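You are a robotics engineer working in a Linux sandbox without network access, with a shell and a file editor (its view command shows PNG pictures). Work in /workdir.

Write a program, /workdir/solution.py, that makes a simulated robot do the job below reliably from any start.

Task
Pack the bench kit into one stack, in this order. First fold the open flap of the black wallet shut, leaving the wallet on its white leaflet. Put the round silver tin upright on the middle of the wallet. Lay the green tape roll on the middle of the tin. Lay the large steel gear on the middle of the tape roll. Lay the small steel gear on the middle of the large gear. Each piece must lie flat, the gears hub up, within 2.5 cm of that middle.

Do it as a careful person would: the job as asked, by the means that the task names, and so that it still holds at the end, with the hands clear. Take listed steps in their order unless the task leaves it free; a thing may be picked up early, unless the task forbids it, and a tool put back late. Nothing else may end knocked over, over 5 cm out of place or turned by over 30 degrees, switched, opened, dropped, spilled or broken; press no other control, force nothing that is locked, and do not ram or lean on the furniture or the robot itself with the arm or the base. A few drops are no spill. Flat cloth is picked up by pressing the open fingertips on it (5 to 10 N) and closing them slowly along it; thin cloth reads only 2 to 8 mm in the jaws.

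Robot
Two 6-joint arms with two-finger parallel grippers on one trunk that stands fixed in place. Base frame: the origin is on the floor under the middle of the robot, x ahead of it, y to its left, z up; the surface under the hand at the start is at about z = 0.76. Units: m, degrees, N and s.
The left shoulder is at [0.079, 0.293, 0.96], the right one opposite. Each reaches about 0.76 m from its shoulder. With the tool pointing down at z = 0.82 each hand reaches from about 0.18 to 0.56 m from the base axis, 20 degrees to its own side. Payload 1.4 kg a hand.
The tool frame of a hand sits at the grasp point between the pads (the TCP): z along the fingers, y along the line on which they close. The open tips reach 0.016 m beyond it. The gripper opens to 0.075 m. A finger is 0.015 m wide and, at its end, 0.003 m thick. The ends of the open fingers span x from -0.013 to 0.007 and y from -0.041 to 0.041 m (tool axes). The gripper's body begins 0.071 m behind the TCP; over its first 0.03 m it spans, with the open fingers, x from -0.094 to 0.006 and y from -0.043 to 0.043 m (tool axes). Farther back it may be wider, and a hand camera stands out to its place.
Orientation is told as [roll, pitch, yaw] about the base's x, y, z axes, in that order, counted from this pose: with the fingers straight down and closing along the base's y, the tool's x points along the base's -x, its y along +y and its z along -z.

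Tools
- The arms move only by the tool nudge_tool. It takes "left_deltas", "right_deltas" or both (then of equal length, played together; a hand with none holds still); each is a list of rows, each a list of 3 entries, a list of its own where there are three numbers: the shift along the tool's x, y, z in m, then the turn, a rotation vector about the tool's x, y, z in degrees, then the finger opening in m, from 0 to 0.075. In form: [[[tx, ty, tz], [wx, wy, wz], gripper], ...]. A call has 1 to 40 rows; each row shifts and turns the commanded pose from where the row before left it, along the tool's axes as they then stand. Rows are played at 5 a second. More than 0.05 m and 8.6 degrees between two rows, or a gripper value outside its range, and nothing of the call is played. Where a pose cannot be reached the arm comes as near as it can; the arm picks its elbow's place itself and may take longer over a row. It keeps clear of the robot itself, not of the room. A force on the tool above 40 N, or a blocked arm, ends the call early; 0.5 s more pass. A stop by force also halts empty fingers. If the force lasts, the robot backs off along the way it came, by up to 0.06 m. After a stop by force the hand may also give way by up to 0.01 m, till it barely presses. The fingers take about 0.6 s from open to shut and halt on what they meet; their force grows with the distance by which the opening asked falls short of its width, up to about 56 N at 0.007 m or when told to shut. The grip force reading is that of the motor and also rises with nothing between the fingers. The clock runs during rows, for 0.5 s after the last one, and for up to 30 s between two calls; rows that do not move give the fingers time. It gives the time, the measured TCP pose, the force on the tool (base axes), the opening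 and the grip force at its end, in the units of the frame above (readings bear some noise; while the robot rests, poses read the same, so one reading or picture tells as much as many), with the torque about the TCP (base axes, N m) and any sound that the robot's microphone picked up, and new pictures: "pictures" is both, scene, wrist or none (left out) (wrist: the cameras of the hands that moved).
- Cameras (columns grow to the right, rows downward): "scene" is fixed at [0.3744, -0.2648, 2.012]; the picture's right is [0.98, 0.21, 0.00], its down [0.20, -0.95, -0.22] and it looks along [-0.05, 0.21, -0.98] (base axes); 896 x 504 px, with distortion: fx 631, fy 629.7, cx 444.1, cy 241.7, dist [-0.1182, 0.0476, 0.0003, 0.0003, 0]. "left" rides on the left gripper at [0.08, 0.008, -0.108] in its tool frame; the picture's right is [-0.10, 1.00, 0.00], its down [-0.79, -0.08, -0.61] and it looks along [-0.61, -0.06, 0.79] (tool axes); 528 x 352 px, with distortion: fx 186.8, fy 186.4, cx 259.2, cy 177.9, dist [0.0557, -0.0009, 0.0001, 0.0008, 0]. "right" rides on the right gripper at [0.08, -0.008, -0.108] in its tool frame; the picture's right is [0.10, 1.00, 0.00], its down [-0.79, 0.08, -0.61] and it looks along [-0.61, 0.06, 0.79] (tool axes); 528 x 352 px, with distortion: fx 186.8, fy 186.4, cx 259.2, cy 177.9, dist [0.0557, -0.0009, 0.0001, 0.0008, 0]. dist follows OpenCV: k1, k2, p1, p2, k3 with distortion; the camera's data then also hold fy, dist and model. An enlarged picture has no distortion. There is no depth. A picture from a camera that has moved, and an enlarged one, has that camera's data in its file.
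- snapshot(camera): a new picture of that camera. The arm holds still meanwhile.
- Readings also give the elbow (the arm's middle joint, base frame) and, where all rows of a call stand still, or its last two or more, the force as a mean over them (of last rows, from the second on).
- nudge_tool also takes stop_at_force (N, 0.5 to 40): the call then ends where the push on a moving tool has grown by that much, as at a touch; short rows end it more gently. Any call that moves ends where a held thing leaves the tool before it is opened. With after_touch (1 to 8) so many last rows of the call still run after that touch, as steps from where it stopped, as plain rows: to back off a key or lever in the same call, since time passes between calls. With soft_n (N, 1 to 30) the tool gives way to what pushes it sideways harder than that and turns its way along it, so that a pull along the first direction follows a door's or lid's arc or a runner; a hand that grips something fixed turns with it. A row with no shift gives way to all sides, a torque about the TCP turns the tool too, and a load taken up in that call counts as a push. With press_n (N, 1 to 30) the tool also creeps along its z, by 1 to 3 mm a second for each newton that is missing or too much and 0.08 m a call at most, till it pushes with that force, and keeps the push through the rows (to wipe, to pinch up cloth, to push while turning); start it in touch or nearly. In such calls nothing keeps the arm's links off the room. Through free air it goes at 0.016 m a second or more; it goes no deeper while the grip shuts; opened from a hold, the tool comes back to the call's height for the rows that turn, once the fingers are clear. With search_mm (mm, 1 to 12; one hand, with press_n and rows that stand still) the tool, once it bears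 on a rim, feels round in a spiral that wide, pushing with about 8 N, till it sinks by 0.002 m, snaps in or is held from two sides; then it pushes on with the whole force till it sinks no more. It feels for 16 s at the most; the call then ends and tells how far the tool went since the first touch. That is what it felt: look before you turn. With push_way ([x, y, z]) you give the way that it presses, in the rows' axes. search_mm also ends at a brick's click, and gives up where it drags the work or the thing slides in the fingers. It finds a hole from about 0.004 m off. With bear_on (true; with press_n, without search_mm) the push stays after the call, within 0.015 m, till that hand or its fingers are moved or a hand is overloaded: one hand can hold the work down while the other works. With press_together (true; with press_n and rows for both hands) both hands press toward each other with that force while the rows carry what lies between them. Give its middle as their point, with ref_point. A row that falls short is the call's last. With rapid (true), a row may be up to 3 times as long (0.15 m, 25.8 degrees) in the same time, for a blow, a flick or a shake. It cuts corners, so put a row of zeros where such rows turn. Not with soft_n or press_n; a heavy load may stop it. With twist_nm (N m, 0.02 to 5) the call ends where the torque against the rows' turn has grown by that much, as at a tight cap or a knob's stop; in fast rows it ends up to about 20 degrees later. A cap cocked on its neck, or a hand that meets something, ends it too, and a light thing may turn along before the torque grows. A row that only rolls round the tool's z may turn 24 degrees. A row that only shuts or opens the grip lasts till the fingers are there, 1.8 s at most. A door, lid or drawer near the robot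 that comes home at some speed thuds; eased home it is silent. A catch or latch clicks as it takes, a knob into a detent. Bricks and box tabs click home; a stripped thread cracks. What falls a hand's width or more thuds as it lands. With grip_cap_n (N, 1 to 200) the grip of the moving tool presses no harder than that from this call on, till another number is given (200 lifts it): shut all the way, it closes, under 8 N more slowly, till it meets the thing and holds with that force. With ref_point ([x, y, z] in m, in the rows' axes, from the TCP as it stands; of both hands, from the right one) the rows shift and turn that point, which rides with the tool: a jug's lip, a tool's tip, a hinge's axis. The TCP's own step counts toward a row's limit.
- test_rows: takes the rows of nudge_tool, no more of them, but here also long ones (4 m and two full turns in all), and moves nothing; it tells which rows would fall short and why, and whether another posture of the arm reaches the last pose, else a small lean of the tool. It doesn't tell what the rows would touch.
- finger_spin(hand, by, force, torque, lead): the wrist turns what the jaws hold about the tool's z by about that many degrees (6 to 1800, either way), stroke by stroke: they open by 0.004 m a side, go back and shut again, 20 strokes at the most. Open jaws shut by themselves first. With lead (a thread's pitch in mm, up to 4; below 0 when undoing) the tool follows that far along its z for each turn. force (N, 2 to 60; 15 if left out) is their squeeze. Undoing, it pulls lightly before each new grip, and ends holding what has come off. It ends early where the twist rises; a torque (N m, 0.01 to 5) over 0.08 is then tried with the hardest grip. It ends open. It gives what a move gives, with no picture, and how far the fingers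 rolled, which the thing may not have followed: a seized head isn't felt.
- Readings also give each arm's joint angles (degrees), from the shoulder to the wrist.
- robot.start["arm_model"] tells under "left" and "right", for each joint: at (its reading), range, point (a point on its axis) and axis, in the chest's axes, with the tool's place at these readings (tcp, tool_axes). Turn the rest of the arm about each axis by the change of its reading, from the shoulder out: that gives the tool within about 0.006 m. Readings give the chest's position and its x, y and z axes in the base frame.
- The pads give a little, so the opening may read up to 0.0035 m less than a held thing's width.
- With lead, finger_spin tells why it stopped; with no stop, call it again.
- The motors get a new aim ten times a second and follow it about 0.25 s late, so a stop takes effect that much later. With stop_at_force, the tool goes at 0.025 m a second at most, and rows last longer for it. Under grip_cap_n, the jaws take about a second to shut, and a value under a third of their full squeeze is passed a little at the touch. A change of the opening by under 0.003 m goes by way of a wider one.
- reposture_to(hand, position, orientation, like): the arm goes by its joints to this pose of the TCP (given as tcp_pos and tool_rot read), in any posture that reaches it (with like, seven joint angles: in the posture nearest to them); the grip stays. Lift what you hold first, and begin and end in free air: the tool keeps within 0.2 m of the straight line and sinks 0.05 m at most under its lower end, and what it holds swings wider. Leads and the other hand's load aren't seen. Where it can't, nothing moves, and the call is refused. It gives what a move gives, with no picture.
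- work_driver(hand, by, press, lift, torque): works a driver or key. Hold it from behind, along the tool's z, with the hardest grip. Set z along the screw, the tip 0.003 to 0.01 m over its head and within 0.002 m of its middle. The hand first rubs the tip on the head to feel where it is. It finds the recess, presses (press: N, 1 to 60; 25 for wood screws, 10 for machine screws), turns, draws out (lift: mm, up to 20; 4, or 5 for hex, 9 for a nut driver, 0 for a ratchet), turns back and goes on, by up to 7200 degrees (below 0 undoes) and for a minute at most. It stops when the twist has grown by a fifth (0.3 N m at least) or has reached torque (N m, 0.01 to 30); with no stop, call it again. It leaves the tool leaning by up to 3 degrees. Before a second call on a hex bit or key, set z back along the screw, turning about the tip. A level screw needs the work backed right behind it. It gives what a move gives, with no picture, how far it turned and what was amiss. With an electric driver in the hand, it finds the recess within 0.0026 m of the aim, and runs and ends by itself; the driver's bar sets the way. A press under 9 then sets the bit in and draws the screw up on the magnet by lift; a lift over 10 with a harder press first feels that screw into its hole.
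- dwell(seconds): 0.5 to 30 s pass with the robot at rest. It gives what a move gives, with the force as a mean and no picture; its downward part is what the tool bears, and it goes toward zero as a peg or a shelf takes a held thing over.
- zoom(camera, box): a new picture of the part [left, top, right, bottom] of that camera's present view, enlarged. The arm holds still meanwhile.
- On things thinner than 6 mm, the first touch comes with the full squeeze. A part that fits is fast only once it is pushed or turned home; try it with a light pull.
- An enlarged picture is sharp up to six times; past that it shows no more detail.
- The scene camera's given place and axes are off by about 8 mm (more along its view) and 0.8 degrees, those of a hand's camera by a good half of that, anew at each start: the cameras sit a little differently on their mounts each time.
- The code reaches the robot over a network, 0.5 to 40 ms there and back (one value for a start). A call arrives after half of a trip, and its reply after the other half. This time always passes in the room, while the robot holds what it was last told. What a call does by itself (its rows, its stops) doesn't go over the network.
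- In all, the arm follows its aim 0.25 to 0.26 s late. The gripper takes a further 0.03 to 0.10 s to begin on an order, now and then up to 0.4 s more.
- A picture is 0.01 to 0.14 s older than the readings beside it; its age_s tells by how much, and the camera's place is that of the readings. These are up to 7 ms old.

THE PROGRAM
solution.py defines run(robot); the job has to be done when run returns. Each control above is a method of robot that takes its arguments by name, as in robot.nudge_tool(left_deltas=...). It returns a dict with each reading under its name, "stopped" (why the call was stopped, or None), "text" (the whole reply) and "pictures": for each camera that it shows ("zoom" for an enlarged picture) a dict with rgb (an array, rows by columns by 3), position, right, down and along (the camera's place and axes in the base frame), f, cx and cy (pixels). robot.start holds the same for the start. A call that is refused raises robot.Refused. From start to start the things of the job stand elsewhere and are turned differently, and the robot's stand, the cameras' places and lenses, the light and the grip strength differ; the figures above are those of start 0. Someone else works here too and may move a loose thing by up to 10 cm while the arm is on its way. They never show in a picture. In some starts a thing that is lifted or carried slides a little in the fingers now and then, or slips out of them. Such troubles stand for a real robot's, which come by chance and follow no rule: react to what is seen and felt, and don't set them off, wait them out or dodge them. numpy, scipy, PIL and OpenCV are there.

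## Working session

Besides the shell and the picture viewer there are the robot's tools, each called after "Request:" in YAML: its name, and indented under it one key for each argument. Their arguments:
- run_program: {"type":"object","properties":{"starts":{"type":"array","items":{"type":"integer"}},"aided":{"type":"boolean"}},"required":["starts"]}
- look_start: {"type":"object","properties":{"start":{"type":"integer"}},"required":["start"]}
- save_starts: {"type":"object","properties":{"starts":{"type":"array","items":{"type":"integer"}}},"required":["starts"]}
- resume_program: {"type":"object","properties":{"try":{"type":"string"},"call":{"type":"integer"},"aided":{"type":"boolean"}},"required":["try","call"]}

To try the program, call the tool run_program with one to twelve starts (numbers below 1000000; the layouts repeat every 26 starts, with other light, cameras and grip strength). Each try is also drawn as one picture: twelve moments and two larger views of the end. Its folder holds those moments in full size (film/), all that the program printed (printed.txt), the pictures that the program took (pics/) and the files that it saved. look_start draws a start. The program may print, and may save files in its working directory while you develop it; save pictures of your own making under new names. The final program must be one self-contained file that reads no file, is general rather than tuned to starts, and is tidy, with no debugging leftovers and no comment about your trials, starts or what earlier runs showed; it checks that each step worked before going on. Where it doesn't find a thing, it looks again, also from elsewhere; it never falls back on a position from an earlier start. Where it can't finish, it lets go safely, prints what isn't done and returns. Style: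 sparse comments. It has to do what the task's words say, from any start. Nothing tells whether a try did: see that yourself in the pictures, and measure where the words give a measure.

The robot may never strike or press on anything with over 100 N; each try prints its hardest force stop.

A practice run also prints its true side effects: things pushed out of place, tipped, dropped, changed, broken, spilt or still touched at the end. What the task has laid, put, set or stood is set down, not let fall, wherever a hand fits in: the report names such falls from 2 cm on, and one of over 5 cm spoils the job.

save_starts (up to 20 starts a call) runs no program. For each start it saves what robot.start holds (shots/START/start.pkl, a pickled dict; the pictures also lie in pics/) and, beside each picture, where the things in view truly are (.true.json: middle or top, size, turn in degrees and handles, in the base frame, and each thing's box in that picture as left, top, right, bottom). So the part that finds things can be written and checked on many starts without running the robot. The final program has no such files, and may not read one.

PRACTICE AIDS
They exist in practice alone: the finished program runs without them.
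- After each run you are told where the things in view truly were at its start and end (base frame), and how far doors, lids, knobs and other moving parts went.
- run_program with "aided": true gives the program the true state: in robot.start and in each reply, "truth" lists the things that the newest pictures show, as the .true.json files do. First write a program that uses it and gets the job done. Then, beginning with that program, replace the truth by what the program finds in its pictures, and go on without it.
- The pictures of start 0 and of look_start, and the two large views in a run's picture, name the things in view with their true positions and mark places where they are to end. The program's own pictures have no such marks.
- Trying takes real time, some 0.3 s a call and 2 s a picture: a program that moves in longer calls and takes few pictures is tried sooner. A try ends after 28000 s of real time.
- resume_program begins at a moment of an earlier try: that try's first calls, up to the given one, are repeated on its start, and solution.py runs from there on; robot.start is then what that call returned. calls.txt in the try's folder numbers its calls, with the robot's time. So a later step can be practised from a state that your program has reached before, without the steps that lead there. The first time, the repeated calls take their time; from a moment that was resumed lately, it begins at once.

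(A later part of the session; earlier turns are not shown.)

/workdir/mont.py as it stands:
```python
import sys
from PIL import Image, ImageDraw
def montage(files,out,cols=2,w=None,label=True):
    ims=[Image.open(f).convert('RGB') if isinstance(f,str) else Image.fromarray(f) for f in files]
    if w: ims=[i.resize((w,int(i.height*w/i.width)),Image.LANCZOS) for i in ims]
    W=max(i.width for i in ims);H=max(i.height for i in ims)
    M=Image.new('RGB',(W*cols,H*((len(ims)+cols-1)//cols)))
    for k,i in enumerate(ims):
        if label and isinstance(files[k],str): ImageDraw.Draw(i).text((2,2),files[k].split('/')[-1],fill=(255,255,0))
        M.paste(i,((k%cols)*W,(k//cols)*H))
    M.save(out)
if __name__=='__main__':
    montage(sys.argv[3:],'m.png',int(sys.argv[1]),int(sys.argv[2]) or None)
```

```bash
cd /workdir && ls runs/025_start4/d*.jpg | sed -n 34,50p | xargs -n1 basename | tr '\n' ' '; ls runs/025_start5/d*.jpg | tail -7| xargs -n1 basename | tr '\n' ' '; python3 mont.py 3 560 runs/025_start4/d3[79]_piece.jpg runs/025_start4/d41_piece.jpg runs/025_start4/film/09* runs/025_start4/film/10* $(ls runs/025_start5/d*piece.jpg | tail -1)
```

```text
d34_scene.jpg d35_stack.jpg d36_piece.jpg d37_piece.jpg d38_piece.jpg d39_piece.jpg d40_piece.jpg d41_piece.jpg d42_piece.jpg d43_piece.jpg d44_piece.jpg d45_piece.jpg d46_piece.jpg d47_piece.jpg d48_piece.jpg d49_piece.jpg d50_scene.jpg d40_piece.jpg d41_scene.jpg d42_stack.jpg d43_piece.jpg d44_piece.jpg d45_scene.jpg d46_stack.jpg 
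```

View /workdir/m.png

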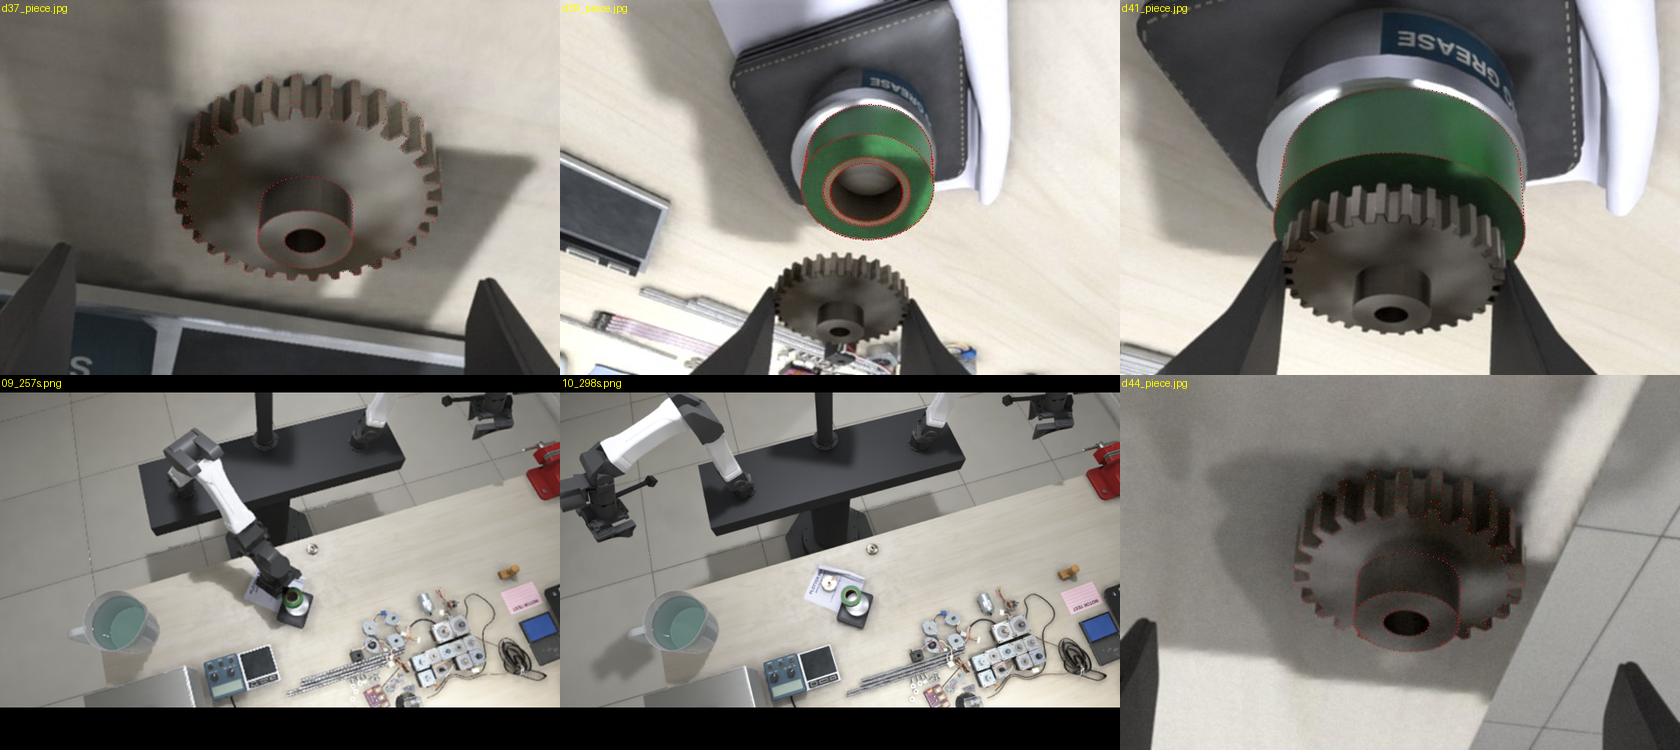

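```bash
cd /workdir && python3 mont.py 3 560 runs/025_start4/d3[13]_piece.jpg runs/025_start4/d35_stack.jpg runs/025_start4/d4[357]_piece.jpg; grep -n "" runs/025_start4/calls.txt | sed -n 172,196p | cut -d: -f2 | tr '\n' ';'
```

```text
172 274.3 s nudge_tool;173 275.0 s nudge_tool;174 275.0 s zoom;175 277.7 s nudge_tool;176 278.6 s nudge_tool;177 278.6 s zoom;178 281.0 s nudge_tool;179 281.9 s nudge_tool;180 281.9 s zoom;181 284.3 s nudge_tool;182 288.8 s nudge_tool;183 289.6 s nudge_tool;184 289.6 s zoom;185 291.9 s nudge_tool;186 292.9 s nudge_tool;187 292.9 s zoom;188 295.1 s nudge_tool;189 296.1 s nudge_tool;190 296.1 s zoom;191 298.5 s nudge_tool;192 298.5 s snapshot;193 298.5 s snapshot;194 304.4 s nudge_tool;195 305.1 s nudge_tool;196 305.2 s zoom;
```

View /workdir/m.png

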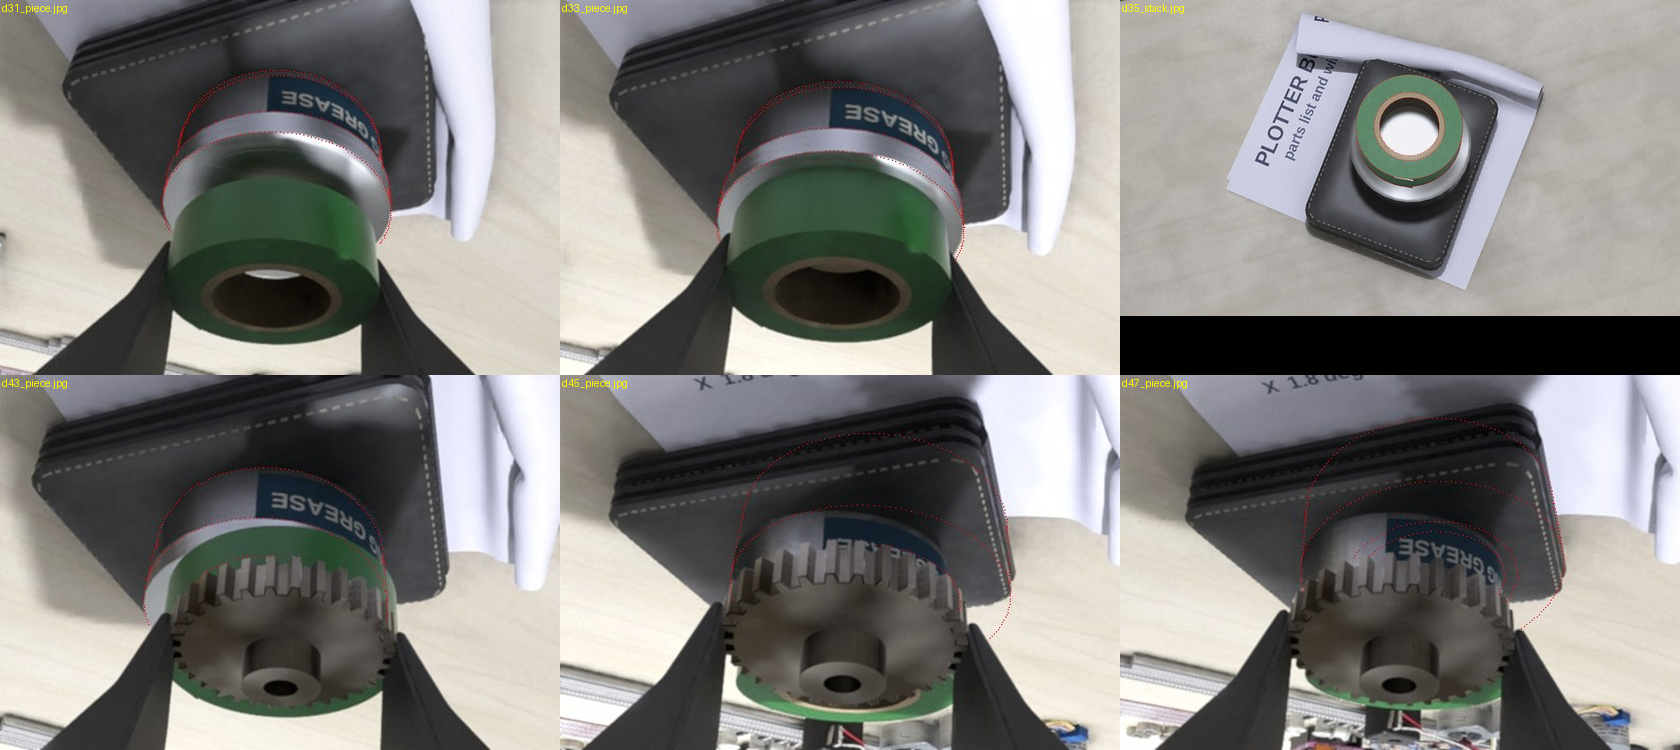

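```bash
cd /workdir && wc -l *.py
```

```text
   270 arm.py
    23 dbg.py
    14 dev.py
     7 dev_solution.py
   236 eyes.py
   198 fold.py
   106 lib0.py
    13 mont.py
     9 plot.py
     7 solution.py
    44 srch.py
    10 summ.py
    19 t_b2.py
    13 t_bench.py
    22 t_brute.py
    11 t_c.py
    13 t_chroma.py
     9 t_crop.py
    25 t_dim.py
    18 t_fing.py
    35 t_fing2.py
    26 t_fit.py
    15 t_hand.py
    17 t_lag.py
    20 t_lag2.py
    21 t_lag3.py
    12 t_lag4.py
    17 t_lag5.py
    23 t_mk.py
    12 t_neg.py
    26 t_plan.py
    16 t_q.py
     9 t_reach.py
    16 t_refit.py
    11 t_refit2.py
    12 t_srch.py
     5 t_tab.py
    16 t_trk.py
    17 t_view.py
    23 t_wal.py
    10 t_wal2.py
    15 t_wal3.py
   347 task.py
   376 vis.py
   161 wal.py
  2325 total
```

```bash
cd /workdir && cat arm.py
```

```text
from vis import *

DOWN = np.diag([-1.0, 1.0, -1.0])
OPEN = 0.075
CLEAR = 0.95
PARK = np.radians([-70, 5, 92, 62, 90, 0])
STICK = np.radians([0.2, 0, 0.34, 0.2, 0.22, 0.18])
CREEP = 0.1


class Failed(Exception):
    """A step did not work out."""


def tool_axes(heading, tilt, spin=0.0):
    """Fingers pointing down, leaned by tilt toward the heading, then spun about themselves (degrees)."""
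    return Rotation.from_euler("ZYZ", [heading, -tilt, spin], degrees=True).as_matrix() @ DOWN


def moved(pose, by):
    return Pose(pose.pos + by, pose.axes)


def cross(a, b):
    return np.array([a[1] * b[2] - a[2] * b[1], a[2] * b[0] - a[0] * b[2], a[0] * b[1] - a[1] * b[0]])


def angle_about(axis, a, b):
    return np.arctan2(axis @ cross(a, b), a @ b - (a @ axis) * (b @ axis))


class Chain:
    """Kinematics of an arm with a swivel, three parallel joints and a wrist of two crossing ones."""

    def __init__(self, start, side):
        model = start["arm_model"][side]
        chest = Pose(start["chest position"], np.array(start["chest axes"]).T)
        used = [i for i, axis in enumerate(model["axis"]) if np.linalg.norm(axis) > 0.5]
        self.zero = np.radians(model["at"])[used]
        self.low, self.high = np.radians(model["range"])[used].T
        points = chest.apply(np.array(model["point"])[used])
        axes = unit(np.array(model["axis"])[used] @ chest.axes.T)
        axes[1:4] = pitch = unit(axes[1] - axes[0] * (axes[0] @ axes[1]))
        axes[4] = unit(axes[4] - pitch * (pitch @ axes[4]))
        axes[5] = unit(axes[5] - axes[4] * (axes[4] @ axes[5]))
        points[4:] = points[5] + axes[5] * (axes[5] @ (points[4] - points[5]))
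        self.points, self.axes = points - np.outer((points - points[0]) @ pitch, pitch), axes
        tool = chest @ Pose(model["tcp"], np.array(model["tool_axes"]).T)
        self.tool = Pose(tool.pos, Rotation.from_matrix(tool.axes).as_matrix())

    def forward(self, q):
        pose = self.tool
        for axis, point, angle in zip(self.axes[::-1], self.points[::-1], (q - self.zero)[::-1]):
            spin = turn(axis * angle)
            pose = Pose(point - spin @ point, spin) @ pose
        return pose

    def solve(self, pose):
        """Joint angles for a pose, and the room left there (degrees to a limit, or mm of reach)."""
        foot, shoulder, elbow, cuff, wrist, _ = self.points
        swivel, pitch, _, _, yaw, roll = self.axes
        goal = pose.apply(self.tool.local(wrist)) - foot
        first = angle_about(swivel, wrist - foot, goal)
        back = turn(-first * swivel)
        rest = back @ pose.axes @ self.tool.axes.T
        total = angle_about(pitch, cross(pitch, roll), cross(pitch, rest @ roll))
        rest = turn(-total * pitch) @ rest
        fifth = angle_about(yaw, roll, rest @ roll)
        sixth = angle_about(roll, yaw, turn(-fifth * yaw) @ rest @ yaw)
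        span = back @ goal + foot + turn(total * pitch) @ (cuff - wrist) - shoulder
        upper, lower = elbow - shoulder, cuff - elbow
        a, b, c = (np.sqrt(v @ v) for v in (upper, lower, span))
        bend = angle_about(pitch, upper, lower)
        third = np.sign(bend) * np.arccos(np.clip((c * c - a * a - b * b) / (2 * a * b), -1, 0.998)) - bend
        second = angle_about(pitch, upper + turn(third * pitch) @ lower, span)
        q = self.zero + [first, second, third, total - second - third, fifth, sixth]
        q = (q + np.pi) % (2 * np.pi) - np.pi
        return q, min(np.degrees(np.minimum(q - self.low, self.high - q).min()), 700 * (a + b - c))

    def margin(self, *poses):
        return min(self.solve(pose)[1] for pose in poses)

    def sticking(self, q):
        """How far each joint's aim has to lead before it slips; for the shoulder that grows with the reach."""
        wrist = self.forward(q).apply(self.tool.local(self.points[4]))
        return STICK + [0, 0.035 * np.hypot(*(wrist - self.points[1])[:2]), 0, 0, 0, 0]


class Arm:
    def __init__(self, robot, side):
        self.robot, self.side = robot, side
        self.chain = Chain(robot.start, side)
        self.read(robot.start)
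        self.aim, self.lead, self.axes, self.opening = self.q.copy(), np.zeros(6), self.pose.axes, OPEN
        self.mount, self.camera, self.lens = Pose([0, 0, 0]), None, None

    def read(self, reply):
        side = self.side
        axes = Rotation.from_euler("xyz", reply[side + "_tool_rot"], degrees=True).as_matrix() @ DOWN
        self.pose = Pose(reply[side + "_tcp_pos"], axes)
        self.q = self.chain.solve(self.pose)[0]
        self.width = reply[side + "_gripper_width"]
        self.force = np.array(reply[side + "_force"])  #D

    @property
    def here(self):
        """The tool's measured place, with the attitude that it was last given."""
        return Pose(self.pose.pos, self.axes)

    def heading(self, point):
        way = point - self.chain.points[0]
        return np.degrees(np.arctan2(way[1], way[0]))

    def play(self, path, **options):
        """Send one row for each set of joint angles."""
        path = np.clip(path, self.chain.low + 0.02, self.chain.high - 0.02)
        for first in range(0, len(path), 40):
            rows, aim, lead, last = [], self.aim, self.lead, self.chain.forward(self.aim)
            for q in path[first:first + 40]:
                pose, most = self.chain.forward(q), self.chain.sticking(q)
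                step = last.inverse() @ pose
                rows.append([step.pos.tolist(), np.degrees(turn_of(step.axes)).tolist(), float(self.opening)])
                aim, lead, last = q, np.clip(lead + (1 - CREEP) * (q - aim), -most, most), pose
            try:
                reply = self.robot.nudge_tool(**{self.side + "_deltas": rows}, **options)
            except self.robot.Refused as error:
                raise Failed(f"the {self.side} arm refused a move: {error}") from error
            self.read(reply)
            self.aim, self.lead = aim, lead
            if reply["stopped"] or np.linalg.norm(last.pos - self.pose.pos) > 0.05:
                print("STOP", reply["text"])  #D
                self.aim, self.lead, self.axes = self.q.copy(), np.zeros(6), self.pose.axes
                raise Failed(f"the {self.side} arm did not get through ({reply['stopped'] or 'held back'})")

    def between(self, goals, step=0.04):
        """Joint angles in short enough steps from the present aim through the goals."""
        path, q = [], self.aim
        for goal in goals:
            poses = [self.chain.forward(q + (goal - q) * t) for t in np.linspace(0, 1, 5)]
            moves = [a.inverse() @ b for a, b in zip(poses, poses[1:])]
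            size = max(max(np.linalg.norm(m.pos) / step, np.linalg.norm(turn_of(m.axes)) / 0.13) for m in moves)
            count = max(1, int(np.ceil(4 * size)))
            path += [q + (goal - q) * (i + 1) / count for i in range(count)]
            q = goal
        return path

    def move(self, *poses, step=0.02):
        """Straight lines through the poses, with the aim ahead by what the joints' friction takes up."""
        path, last, lead = [], self.here, self.lead
        before = self.chain.solve(last)[0]
        sag = np.clip(self.aim - before - lead, -0.02, 0.02)
        for pose in poses:
            spin = turn_of(pose.axes @ last.axes.T)
            count = int(np.ceil(max(np.linalg.norm(pose.pos - last.pos) / step, np.linalg.norm(spin) / 0.1, 1)))
            for t in np.arange(1, count + 1) / count:
                q, room = self.chain.solve(Pose(last.pos + t * (pose.pos - last.pos), turn(t * spin) @ last.axes))
                if room < -4:
                    raise Failed(f"out of the {self.side} arm's reach")
                most = self.chain.sticking(q)
                ahead = np.clip(lead + (1 / CREEP - 1) * (q - before), -most, most)
                if abs(ahead - lead)[1] > 0.006:
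                    path.append(before + sag + ahead)
                path.append(q + sag + ahead)
                before, lead = q, ahead
            last = pose
        self.play(self.between(path))
        self.axes = last.axes

    def shift(self, by, step=0.02):
        self.move(moved(self.here, by), step=step)

    def settle(self, pos, level=0.001, height=0.002, tries=3):
        """Go to a place, correcting until the soft joints have brought the tool there."""
        for _ in range(tries):
            miss = pos - self.pose.pos
            if np.hypot(*miss[:2]) < level and abs(miss[2]) < height:
                break
            self.shift(miss, 0.006)

    def follow(self, pose):
        """One short, slow step."""
        self.move(pose, step=0.007)
        print("      follow", np.round((self.pose.pos - pose.pos) * 1e3, 1))  #D
        if np.linalg.norm(pose.pos - self.pose.pos) > 0.016:
            raise Failed(f"something is in the way of the {self.side} hand")

    def lower(self, pos, beyond=0.0):
        """Sink to a place and that far beyond it; True if something stalls the tool on the way."""
        short = 0.0
        trace = []  #D
        for _ in range(20):
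            miss, height = pos - self.pose.pos, self.pose.pos[2]
            gap = -miss[2]
            if gap + beyond < 0.001:
                break
            sink = min(gap - 0.008, 0.02) if gap > 0.013 else min(gap + beyond, max(gap, 0.005))
            if short > 0.003:
                sink = min(sink, 0.004)
                self.press(sink)
            else:
                self.shift(np.r_[miss[:2], -sink], 0.005)
            sunk = height - self.pose.pos[2]
            short = max(short + sink - sunk, 0) if sunk < 0.7 * sink else 0.0
            trace.append("%.1f(%.1f)" % ((self.pose.pos[2] - pos[2]) * 1e3, (sink - sunk) * 1e3))  #D
            if short > 0.009 and sunk < 0.4 * sink:
                print("      stall", *trace, np.round((self.pose.pos - pos)[:2] * 1e3, 1))  #D
                return True
        print("      lower", *trace, np.round((self.pose.pos - pos)[:2] * 1e3, 1))  #D
        return False

    def press(self, depth):
        """Sink the aim in the way that makes the blocked tool push straight down."""
        height = self.chain.forward(self.aim).pos[2]
        slope = np.array([self.chain.forward(self.aim + 1e-4 * e).pos[2] - height for e in np.eye(6)]) / 1e-4
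        self.play([self.aim - depth * slope / (slope @ slope)])

    def grip(self, opening, **options):
        self.opening = float(np.clip(opening, 0, OPEN))
        self.play([self.aim] * 2, **options)

    def drawn_in(self, pose):
        """The pose, moved toward or away from the shoulder as far as the reach demands."""
        inward = unit((self.chain.points[0] - pose.pos) * [1, 1, 0])
        poses = [moved(pose, back * inward) for back in (0, 0.01, 0.02, 0.04, 0.07, 0.1, -0.03, -0.06)]
        return max(poses, key=lambda p: min(self.chain.margin(p), 4))

    def above(self, pose):
        return self.drawn_in(Pose([*pose.pos[:2], max(pose.pos[2], CLEAR)], pose.axes))

    def back_off(self):
        """Lift the fingers off whatever they touch and draw them back along themselves."""
        if self.pose.pos[2] < CLEAR - 0.05:
            lifted = self.drawn_in(moved(self.here, 0.025 * UP))
            self.move(lifted, self.drawn_in(moved(lifted, -0.06 * lifted.axes[:, 2])))

    def rise(self):
        if self.pose.pos[2] < CLEAR - 0.02:
            self.move(self.above(self.here), step=0.03)

    def swing(self, q):
        """Go to joint angles high above the bench, drawn in if the way round is long."""
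        wide = abs(q[0] - self.aim[0]) > 0.7
        self.play(self.between([np.r_[a[0], PARK[1:]] for a in (self.aim, q) if wide] + [q]))
        self.axes = self.chain.forward(q).axes

    def park(self):
        if np.abs(self.q - PARK).max() > 0.1:
            self.rise()
            self.swing(PARK)

    def travel(self, pose):
        if self.chain.margin(pose) < 0:
            raise Failed(f"out of the {self.side} arm's reach")
        self.rise()
        self.swing(self.chain.solve(self.above(pose))[0])
        self.move(pose)

    def carry(self, pose):
        """Round the shoulder to a pose, all the way at its height or the present one, whichever is greater."""
        height = max(pose.pos[2], self.pose.pos[2])
        ends = [self.drawn_in(Pose([*p.pos[:2], height], p.axes)) for p in (self.here, pose)]
        first, last = (self.chain.solve(end)[0] for end in ends)
        count = 2 + int(np.linalg.norm(ends[1].pos - ends[0].pos) / 0.08)
        way = [self.chain.forward(q) for q in np.linspace(first, last, count)]
        self.move(*(Pose([*p.pos[:2], height], p.axes) for p in way), pose)

    def upright(self, points):
        """The least leaning attitude in which the tool comfortably reaches all points."""
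        choices = [tool_axes(self.heading(points[0]), tilt) for tilt in range(15, 58, 3)]
        return max(choices, key=lambda axes: min(self.chain.margin(*(Pose(p, axes) for p in points)), 8))
```

```bash
cd /workdir && cat task.py
```

```text
from eyes import *

CORNER = np.array([0.0065, 0, 0.0155])
TIP_GAP = {TIN: 0.008, TAPE: 0.004, LARGE: 0.0012, SMALL: 0.0012}


def grip_pose(piece, foot, heading, tilt):
    """The hand's pose for holding a piece that stands at foot."""
    axes = tool_axes(heading, tilt)
    pos = foot - axes @ [-0.002, 0, 0.008 if piece.teeth else 0.002]
    return Pose([*pos[:2], foot[2] + TIP_GAP[piece] - (axes @ CORNER)[2]], axes)


def forward_of(pose):
    return unit(np.cross(pose.axes[:, 1], UP))


def plan_grip(arms, piece, foot, seat, ground):
    """The arm, heading and tilt for taking a piece from its foot to a seat without tipping it."""
    plans, points = [], hand_points(OPEN)
    for arm, tilt in product(arms, range(12, 49, 3)):
        for extra in (0, 2, 4, 6, 9):
            end = grip_pose(piece, seat, arm.heading(seat), tilt + extra)
            far = arm.chain.margin(end, moved(end, 0.025 * UP))
            for turned in range(-45, 46, 15) if far > 3 else ():
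                start = grip_pose(piece, foot, arm.heading(foot) + turned, tilt)
                near = arm.chain.margin(start, moved(start, 0.04 * UP))
                if near > 3:
                    cloud = start.apply(points)
                    risk = ground.risk(np.vstack([cloud, cloud - 0.035 * forward_of(start)]) if piece is TIN else cloud)
                    cost = risk + 0.2 * abs(tilt - 24) + 0.05 * abs(turned) + 3 * extra + 1.5 * max(0, 12 - min(near, far))
                    plans.append((cost, arm, arm.heading(foot) + turned, tilt, tilt + extra))
    if not plans:
        raise Failed(f"no hand reaches both the {piece.name} and the stack")
    return min(plans, key=lambda plan: plan[0])[1:]


class Folding:
    """Shuts the wallet: one hand pins its base while a finger of the other swings the flap over."""

    def __init__(self, eyes):
        self.eyes, self.arms = eyes, eyes.arms
        self.home = None

    def run(self):
        angles, pressed, trouble = WIDE_OPEN, False, "it did not stay shut"
        for _ in range(9):
            try:
                wallet = self.eyes.find_wallet(angles)
                arm = min(self.arms, key=lambda arm: np.linalg.norm(wallet.pos - arm.chain.points[0]))
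                sight = self.eyes.inspect_wallet(arm, angles)
                if sight.angle > 55:
                    lifter, stroke, sight, holder, until = self.prepare(arm, sight)
                    self.home, angles, pressed = self.home or wallet, ANY_ANGLE, False
                    self.swing(lifter, stroke, sight, holder, until)
                elif sight.angle > (10 if pressed else 4):
                    self.press(arm, sight)
                    pressed = True
                elif not self.restore(arm, sight):
                    return
            except Failed as error:
                fail(error)  #D
                trouble = error
                for arm in self.arms:
                    arm.back_off()
        raise Failed(f"folding the wallet did not work: {trouble}")

    def prepare(self, first, sight):
        """Pin the base and bring the lifting hand next to the flap."""
        wallet, angle = self.eyes.wallet, sight.angle
        ground = Ground(self.eyes.scene)
        for x, radius in ((-0.08, 0.075), (-0.04, 0.075), (0, 0.055), (-0.055 * np.cos(np.radians(angle)), 0.05)):
            ground.clear(wallet.apply(np.array([x, 0, 0])), radius)
        ground.plan.origin += (sight.pose.pos - wallet.pos)[:2]
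        stroke, hold, until = plan_fold(self.arms, Pose([*sight.pose.pos[:2], wallet.pos[2]], wallet.axes), angle, ground)
        log(stroke.info, hold and hold.info, until)  #D
        lifter, angles = stroke.arm, [angle - 7, angle, angle + 7]
        other = self.arms[lifter is self.arms[0]]
        if hold:
            lifter.park()
            self.pin(other, (sight if first is other else self.eyes.inspect_wallet(other, angles)).at(hold))
        else:
            other.park()
        lifter.opening = OPEN
        lifter.travel(viewpoint(lifter, sight.at(stroke.entry(angle)[0]), sight.pose, angle, hold))
        sight = self.eyes.see_wallet(lifter, sight.pose, angles, 0.045)
        if sight.score < 0.55:
            raise Failed("the flap is not where it was seen")
        return lifter, stroke, sight, hold and other, until

    def pin(self, arm, pose, opening=0.0):
        arm.opening = opening
        arm.travel(moved(pose, 0.04 * UP))
        if not arm.lower(pose.pos, 0.015):
            raise Failed("the hand did not meet the wallet")
        arm.press(0.002)
        log("pinned", (arm.pose.pos - pose.pos) * 1e3, arm.force)  #D

    def swing(self, lifter, stroke, sight, holder, until):
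        outside, under = (sight.at(pose) for pose in stroke.entry(sight.angle))
        lifter.move(moved(outside, 0.04 * UP), moved(outside, 0.012 * UP))
        lifter.lower(outside.pos)
        peek(self.eyes, self.eyes.wallet.pos, "outside")  #D
        for t in (0.3, 0.6, 0.85, 1):
            lifter.follow(moved(outside, t * (under.pos - outside.pos)))
        log("under", (lifter.pose.pos - under.pos) * 1e3, lifter.force)  #D
        peek(self.eyes, self.eyes.wallet.pos, "under")  #D
        for angle in np.arange(sight.angle, 24, -7):
            if holder and angle < until:
                peek(self.eyes, self.eyes.wallet.pos, "leave")  #D
                holder.back_off()
                holder.park()
                holder = None
            lifter.follow(sight.at(stroke.at(angle, np.interp(angle, [35, 70], [0.01, 0]))))
        lifter.shift(0.03 * UP + 0.02 * sight.pose.axes[:, 0])

    def press(self, arm, sight):
        """Ease the half-shut flap home with the fingertips."""
        spots = [sight.pose.apply(flap_frame(a).apply(np.array([0.075, 0, THICK]))) for a in np.linspace(sight.angle, 0, 7)]
        axes = sight.skew.T @ arm.upright([spots[-1], spots[0] + 0.04 * UP])
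        poses = [Pose(spot - 0.016 * axes[:, 2], axes) for spot in spots]
        arm.opening = 0.0
        arm.travel(moved(poses[0], 0.03 * UP))
        for pose in poses[:-1]:
            arm.follow(moved(pose, 0.006 * UP))
        arm.lower(poses[-1].pos, 0.015)
        log("pressed", (arm.pose.pos - poses[-1].pos) * 1e3, arm.force)  #D
        arm.shift(0.04 * UP)

    def restore(self, arm, sight):
        """Slide the shut wallet and its leaflet back if the folding has dragged them; False if it has not."""
        wallet, home = self.eyes.wallet, self.home or self.eyes.wallet
        back, spin = home.apply(MIDDLE) - wallet.apply(MIDDLE), turn_of(home.axes @ wallet.axes.T)
        log("dragged", back * 1e3, np.degrees(spin[2]))  #D
        self.home = None
        if np.linalg.norm(back) < 0.028 and abs(spin[2]) < 0.3 or np.linalg.norm(back) > 0.12:
            return False
        middle = sight.pose.apply(MIDDLE)
        axes = turn(-spin / 2) @ sight.skew.T @ arm.upright([middle, middle + back, middle + 0.05 * UP])
        self.pin(arm, Pose(middle - 0.016 * axes[:, 2], axes), 0.04)
        arm.move(Pose(arm.pose.pos + back, turn(spin) @ arm.axes), step=0.004)
        arm.shift(0.04 * UP)
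        return True


class Carry:
    """Takes one piece from where it stands to its seat on the stack."""

    def __init__(self, eyes, piece, foot, seat):
        self.eyes, self.piece, self.foot, self.seat = eyes, piece, foot, seat
        ground = Ground(eyes.scene)
        ground.clear(foot, piece.radius + 0.012)
        self.arm, self.heading, self.tilt, self.end_tilt = plan_grip(eyes.arms, piece, foot, seat, ground)
        log("PLAN", piece.name, self.arm.side, self.heading - self.arm.heading(foot), self.tilt, self.end_tilt)  #D
        self.held = self.taken = None

    def run(self):
        try:
            self.pick()
            self.place()
        except Failed:
            if self.taken and self.arm.width > 0.006:
                self.put_back()
            raise
        finally:
            if self.taken:
                self.release()

    def grip_for(self, sight):
        lean = Pose(sight.pose.pos, turn(righting(UP, sight.pose.axes[:, 2])))
        return sight.command(lean @ grip_pose(self.piece, np.zeros(3), self.heading, self.tilt))

    def spot(self, guess, within):
        seen = self.eyes.see(self.arm, self.piece, guess, within)
        return seen and level_sight(self.arm, seen)

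    def pick(self):
        arm, piece = self.arm, self.piece
        grip = grip_pose(piece, self.foot, self.heading, self.tilt)
        back = -forward_of(grip)
        arm.opening = OPEN
        arm.travel(arm.drawn_in(moved(grip, 0.075 * UP + 0.02 * back)))
        sight = self.spot(Pose(self.foot), 0.04)
        if not sight:
            raise Failed(f"the {piece.name} is not where it was seen")
        # The tin only just fits the jaws, so they come at it from behind.
        offset = 0.035 * back + 0.006 * UP if piece is TIN else (piece.height + 0.008) * UP
        ready = moved(self.grip_for(sight), offset)
        arm.move(arm.drawn_in(moved(ready, 0.035 * UP)), ready, step=0.015)
        arm.settle(ready.pos, 0.002, 0.004, 1)
        sight = self.spot(sight.expected(arm), 0.008)
        if not sight:
            raise Failed(f"the {piece.name} has moved")
        grip = self.grip_for(sight)
        if piece is TIN:
            for way in (0.028, 0.018, 0.009, 0):
                arm.settle(grip.pos + way * back, 0.0009, 0.004, 2)
        else:
            arm.settle(np.r_[grip.pos[:2], arm.pose.pos[2]], 0.002, 0.01, 1)
            arm.lower(grip.pos)
        log("at grip", (arm.pose.pos - grip.pos) * 1e3, arm.force)  #D
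        self.taken, self.held = arm.here, arm.pose.inverse() @ sight.expected(arm)
        self.held.pos[1] = 0
        arm.grip(0, grip_cap_n=35)
        log("gripped", arm.width * 1e3)  #D
        self.check_grip()
        arm.shift(0.035 * UP, 0.012)

    def check_grip(self):
        if abs(self.arm.width + 0.0015 - 2 * self.piece.radius) > 0.005:
            raise Failed(f"the {self.piece.name} is not properly in the fingers")

    def look(self, guess, within):
        """Measure the piece in the hand and sight the seat below it, if that shows, in one picture."""
        arm, piece, eyes = self.arm, self.piece, self.eyes
        self.check_grip()
        below = None if piece is TIN else PIECES[PIECES.index(piece) - 1]
        top = Pose(below.height * UP if below else SEAT)
        under, hanging = guess @ top.inverse(), arm.pose @ self.held
        rim = circle(below.radius + within, 0, 0.02)[:, :3] if below else Wallet(0).slabs[0].apply(Wallet.rim[::9, :3])
        points = np.vstack([under.apply(rim), hanging.apply(circle(piece.radius, piece.face, 0.02)[:, :3])])
        view = eyes.hand_view(arm, points, 0.012 if below else 0.02)
        hanging = eyes.see(arm, piece, hanging, 0.006, view)
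        if not hanging:
            raise Failed(f"the {piece.name} has slid too far in the fingers")
        self.held, view.blocker = arm.pose.inverse() @ hanging, (piece, hanging)
        if below:
            seen = eyes.see(arm, below, under, within, view)
            sight = seen and level_sight(arm, seen)
        else:
            sight = eyes.see_wallet(arm, under, [0], max(within, 0.012), view)
        if not sight or not below and sight.score < 0.7:
            return None
        sight.pose = sight.pose @ top
        return sight

    def over(self, sight, gap, axes):
        """Where the tool has to be, in that attitude, for the piece to hang that high over its seat."""
        return Pose(sight.pose.pos + gap * UP - sight.skew @ axes @ self.held.pos, axes)

    def approach(self):
        """Carry the piece to where the camera sees the seat past it."""
        arm, wallet = self.arm, self.eyes.wallet
        end = grip_pose(self.piece, self.seat, arm.heading(self.seat), self.end_tilt)
        # The leaflet curls over the hinge, so from that side only the wallet's far end can be sighted.
        curled = self.piece is TIN and wallet.axes[:, 0] @ forward_of(end) < -0.4
        for height in (0.11, 0.13) if curled else (0.05, 0.1):
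            arm.carry(arm.drawn_in(moved(end, height * (UP - 0.03 * (self.end_tilt - 27) * forward_of(end)))))
            sight = self.look(Pose(self.seat, wallet.axes), 0.035)
            if sight:
                return sight, curled
        raise Failed("the stack is not where it was seen")

    def place(self):
        arm, piece = self.arm, self.piece
        (sight, curled), resting = self.approach(), False
        for turns in range(8):
            tip = righting((arm.pose @ self.held).axes[:, 2], sight.expected(arm).axes[:, 2])
            miss = self.over(sight, 0, arm.pose.axes).pos - arm.pose.pos
            aside, level, gap = np.hypot(*miss[:2]), np.linalg.norm(tip) < 0.2, -miss[2]
            log("place", turns, "miss", miss * 1e3, "tip", np.degrees(tip)[:2])  #D
            if level and (resting or gap < 0.003) and aside < (0.003 if piece is SMALL else 0.005):
                return
            if level and not resting and 0.003 < gap < 0.018 and aside < 0.006:
                resting = arm.lower(self.over(sight, 0, arm.pose.axes).pos, 0.012 if curled else 0.0005)
            else:
                self.line_up(sight, tip)
                resting = False
            fresh = self.look(sight.expected(arm), 0.008)
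            sight = sight if curled or not fresh else fresh
        raise Failed(f"the {piece.name} could not be lined up with the stack")

    def line_up(self, sight, tip):
        """Hang the piece a little over its seat, as level as the reach allows."""
        arm = self.arm
        for share in (1, 0.8, 0.6, 0.4, 0.2, 0):
            axes = turn(share * tip) @ arm.pose.axes
            pose = self.over(sight, 0.024, axes)
            lowest = self.over(sight, 0, axes).apply(BODY)[:, 2].min()
            if arm.chain.margin(pose) > 2 and lowest > TABLE + 0.025:
                break
        if (1 - share) * np.linalg.norm(tip) > 0.18:
            raise Failed(f"the {self.piece.name} has turned too far in the fingers")
        clear = moved(arm.here, max(pose.pos[2] - arm.pose.pos[2], 0) * UP)
        pose = Pose(pose.pos, turn(share * tip) @ arm.axes)
        arm.move(clear, pose, moved(pose, -0.012 * UP), step=0.012)

    def put_back(self):
        arm, taken = self.arm, self.taken
        if np.linalg.norm(arm.pose.pos - taken.pos) > 0.01:
            arm.shift(0.02 * UP)
            arm.carry(moved(taken, 0.04 * UP))
            arm.lower(taken.pos, 0.012)

    def release(self):
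        arm, back = self.arm, -forward_of(self.arm.pose)
        if arm.width < 0.006:
            arm.back_off()
            return
        arm.grip(max(2 * self.piece.radius, arm.width) + 0.012)
        first = moved(arm.here, 0.006 * UP + 0.03 * back if self.piece is TIN else 0.02 * UP)
        arm.move(first, step=0.006)
        arm.move(arm.drawn_in(moved(first, 0.035 * UP + 0.02 * back)))


class Job:
    def __init__(self, robot):
        self.arms = [Arm(robot, "left"), Arm(robot, "right")]
        self.eyes = Eyes(robot, self.arms)
        self.done = 0

    def run(self):
        self.eyes.park()
        for arm in self.arms:
            self.eyes.calibrate(arm)
        Folding(self.eyes).run()
        self.done = 1
        self.stack()

    def stack(self):
        tried, trouble = 0, "it did not stay in place"
        for _ in range(14):
            try:
                count, seat, stray = self.eyes.count_stacked(tried)
                self.done, tried = 1 + count, count + 1
                if count == len(PIECES):
                    return
                piece = PIECES[count]
                Carry(self.eyes, piece, self.eyes.find(piece) if stray is None else stray, seat).run()
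            except Failed as error:
                fail(error)  #D
                trouble = error
        raise Failed(trouble)


def run(robot):
    job = Job(robot)
    try:
        job.run()
        print("The wallet is shut and all four pieces are stacked on it.")
    except Failed as error:
        steps = ["folding the wallet"] + [f"stacking the {piece.name}" for piece in PIECES]
        print(f"Not done: {', '.join(steps[job.done:])} ({error}).")
        for arm in job.arms:
            with suppress(Failed):
                arm.back_off()
                arm.park()
```

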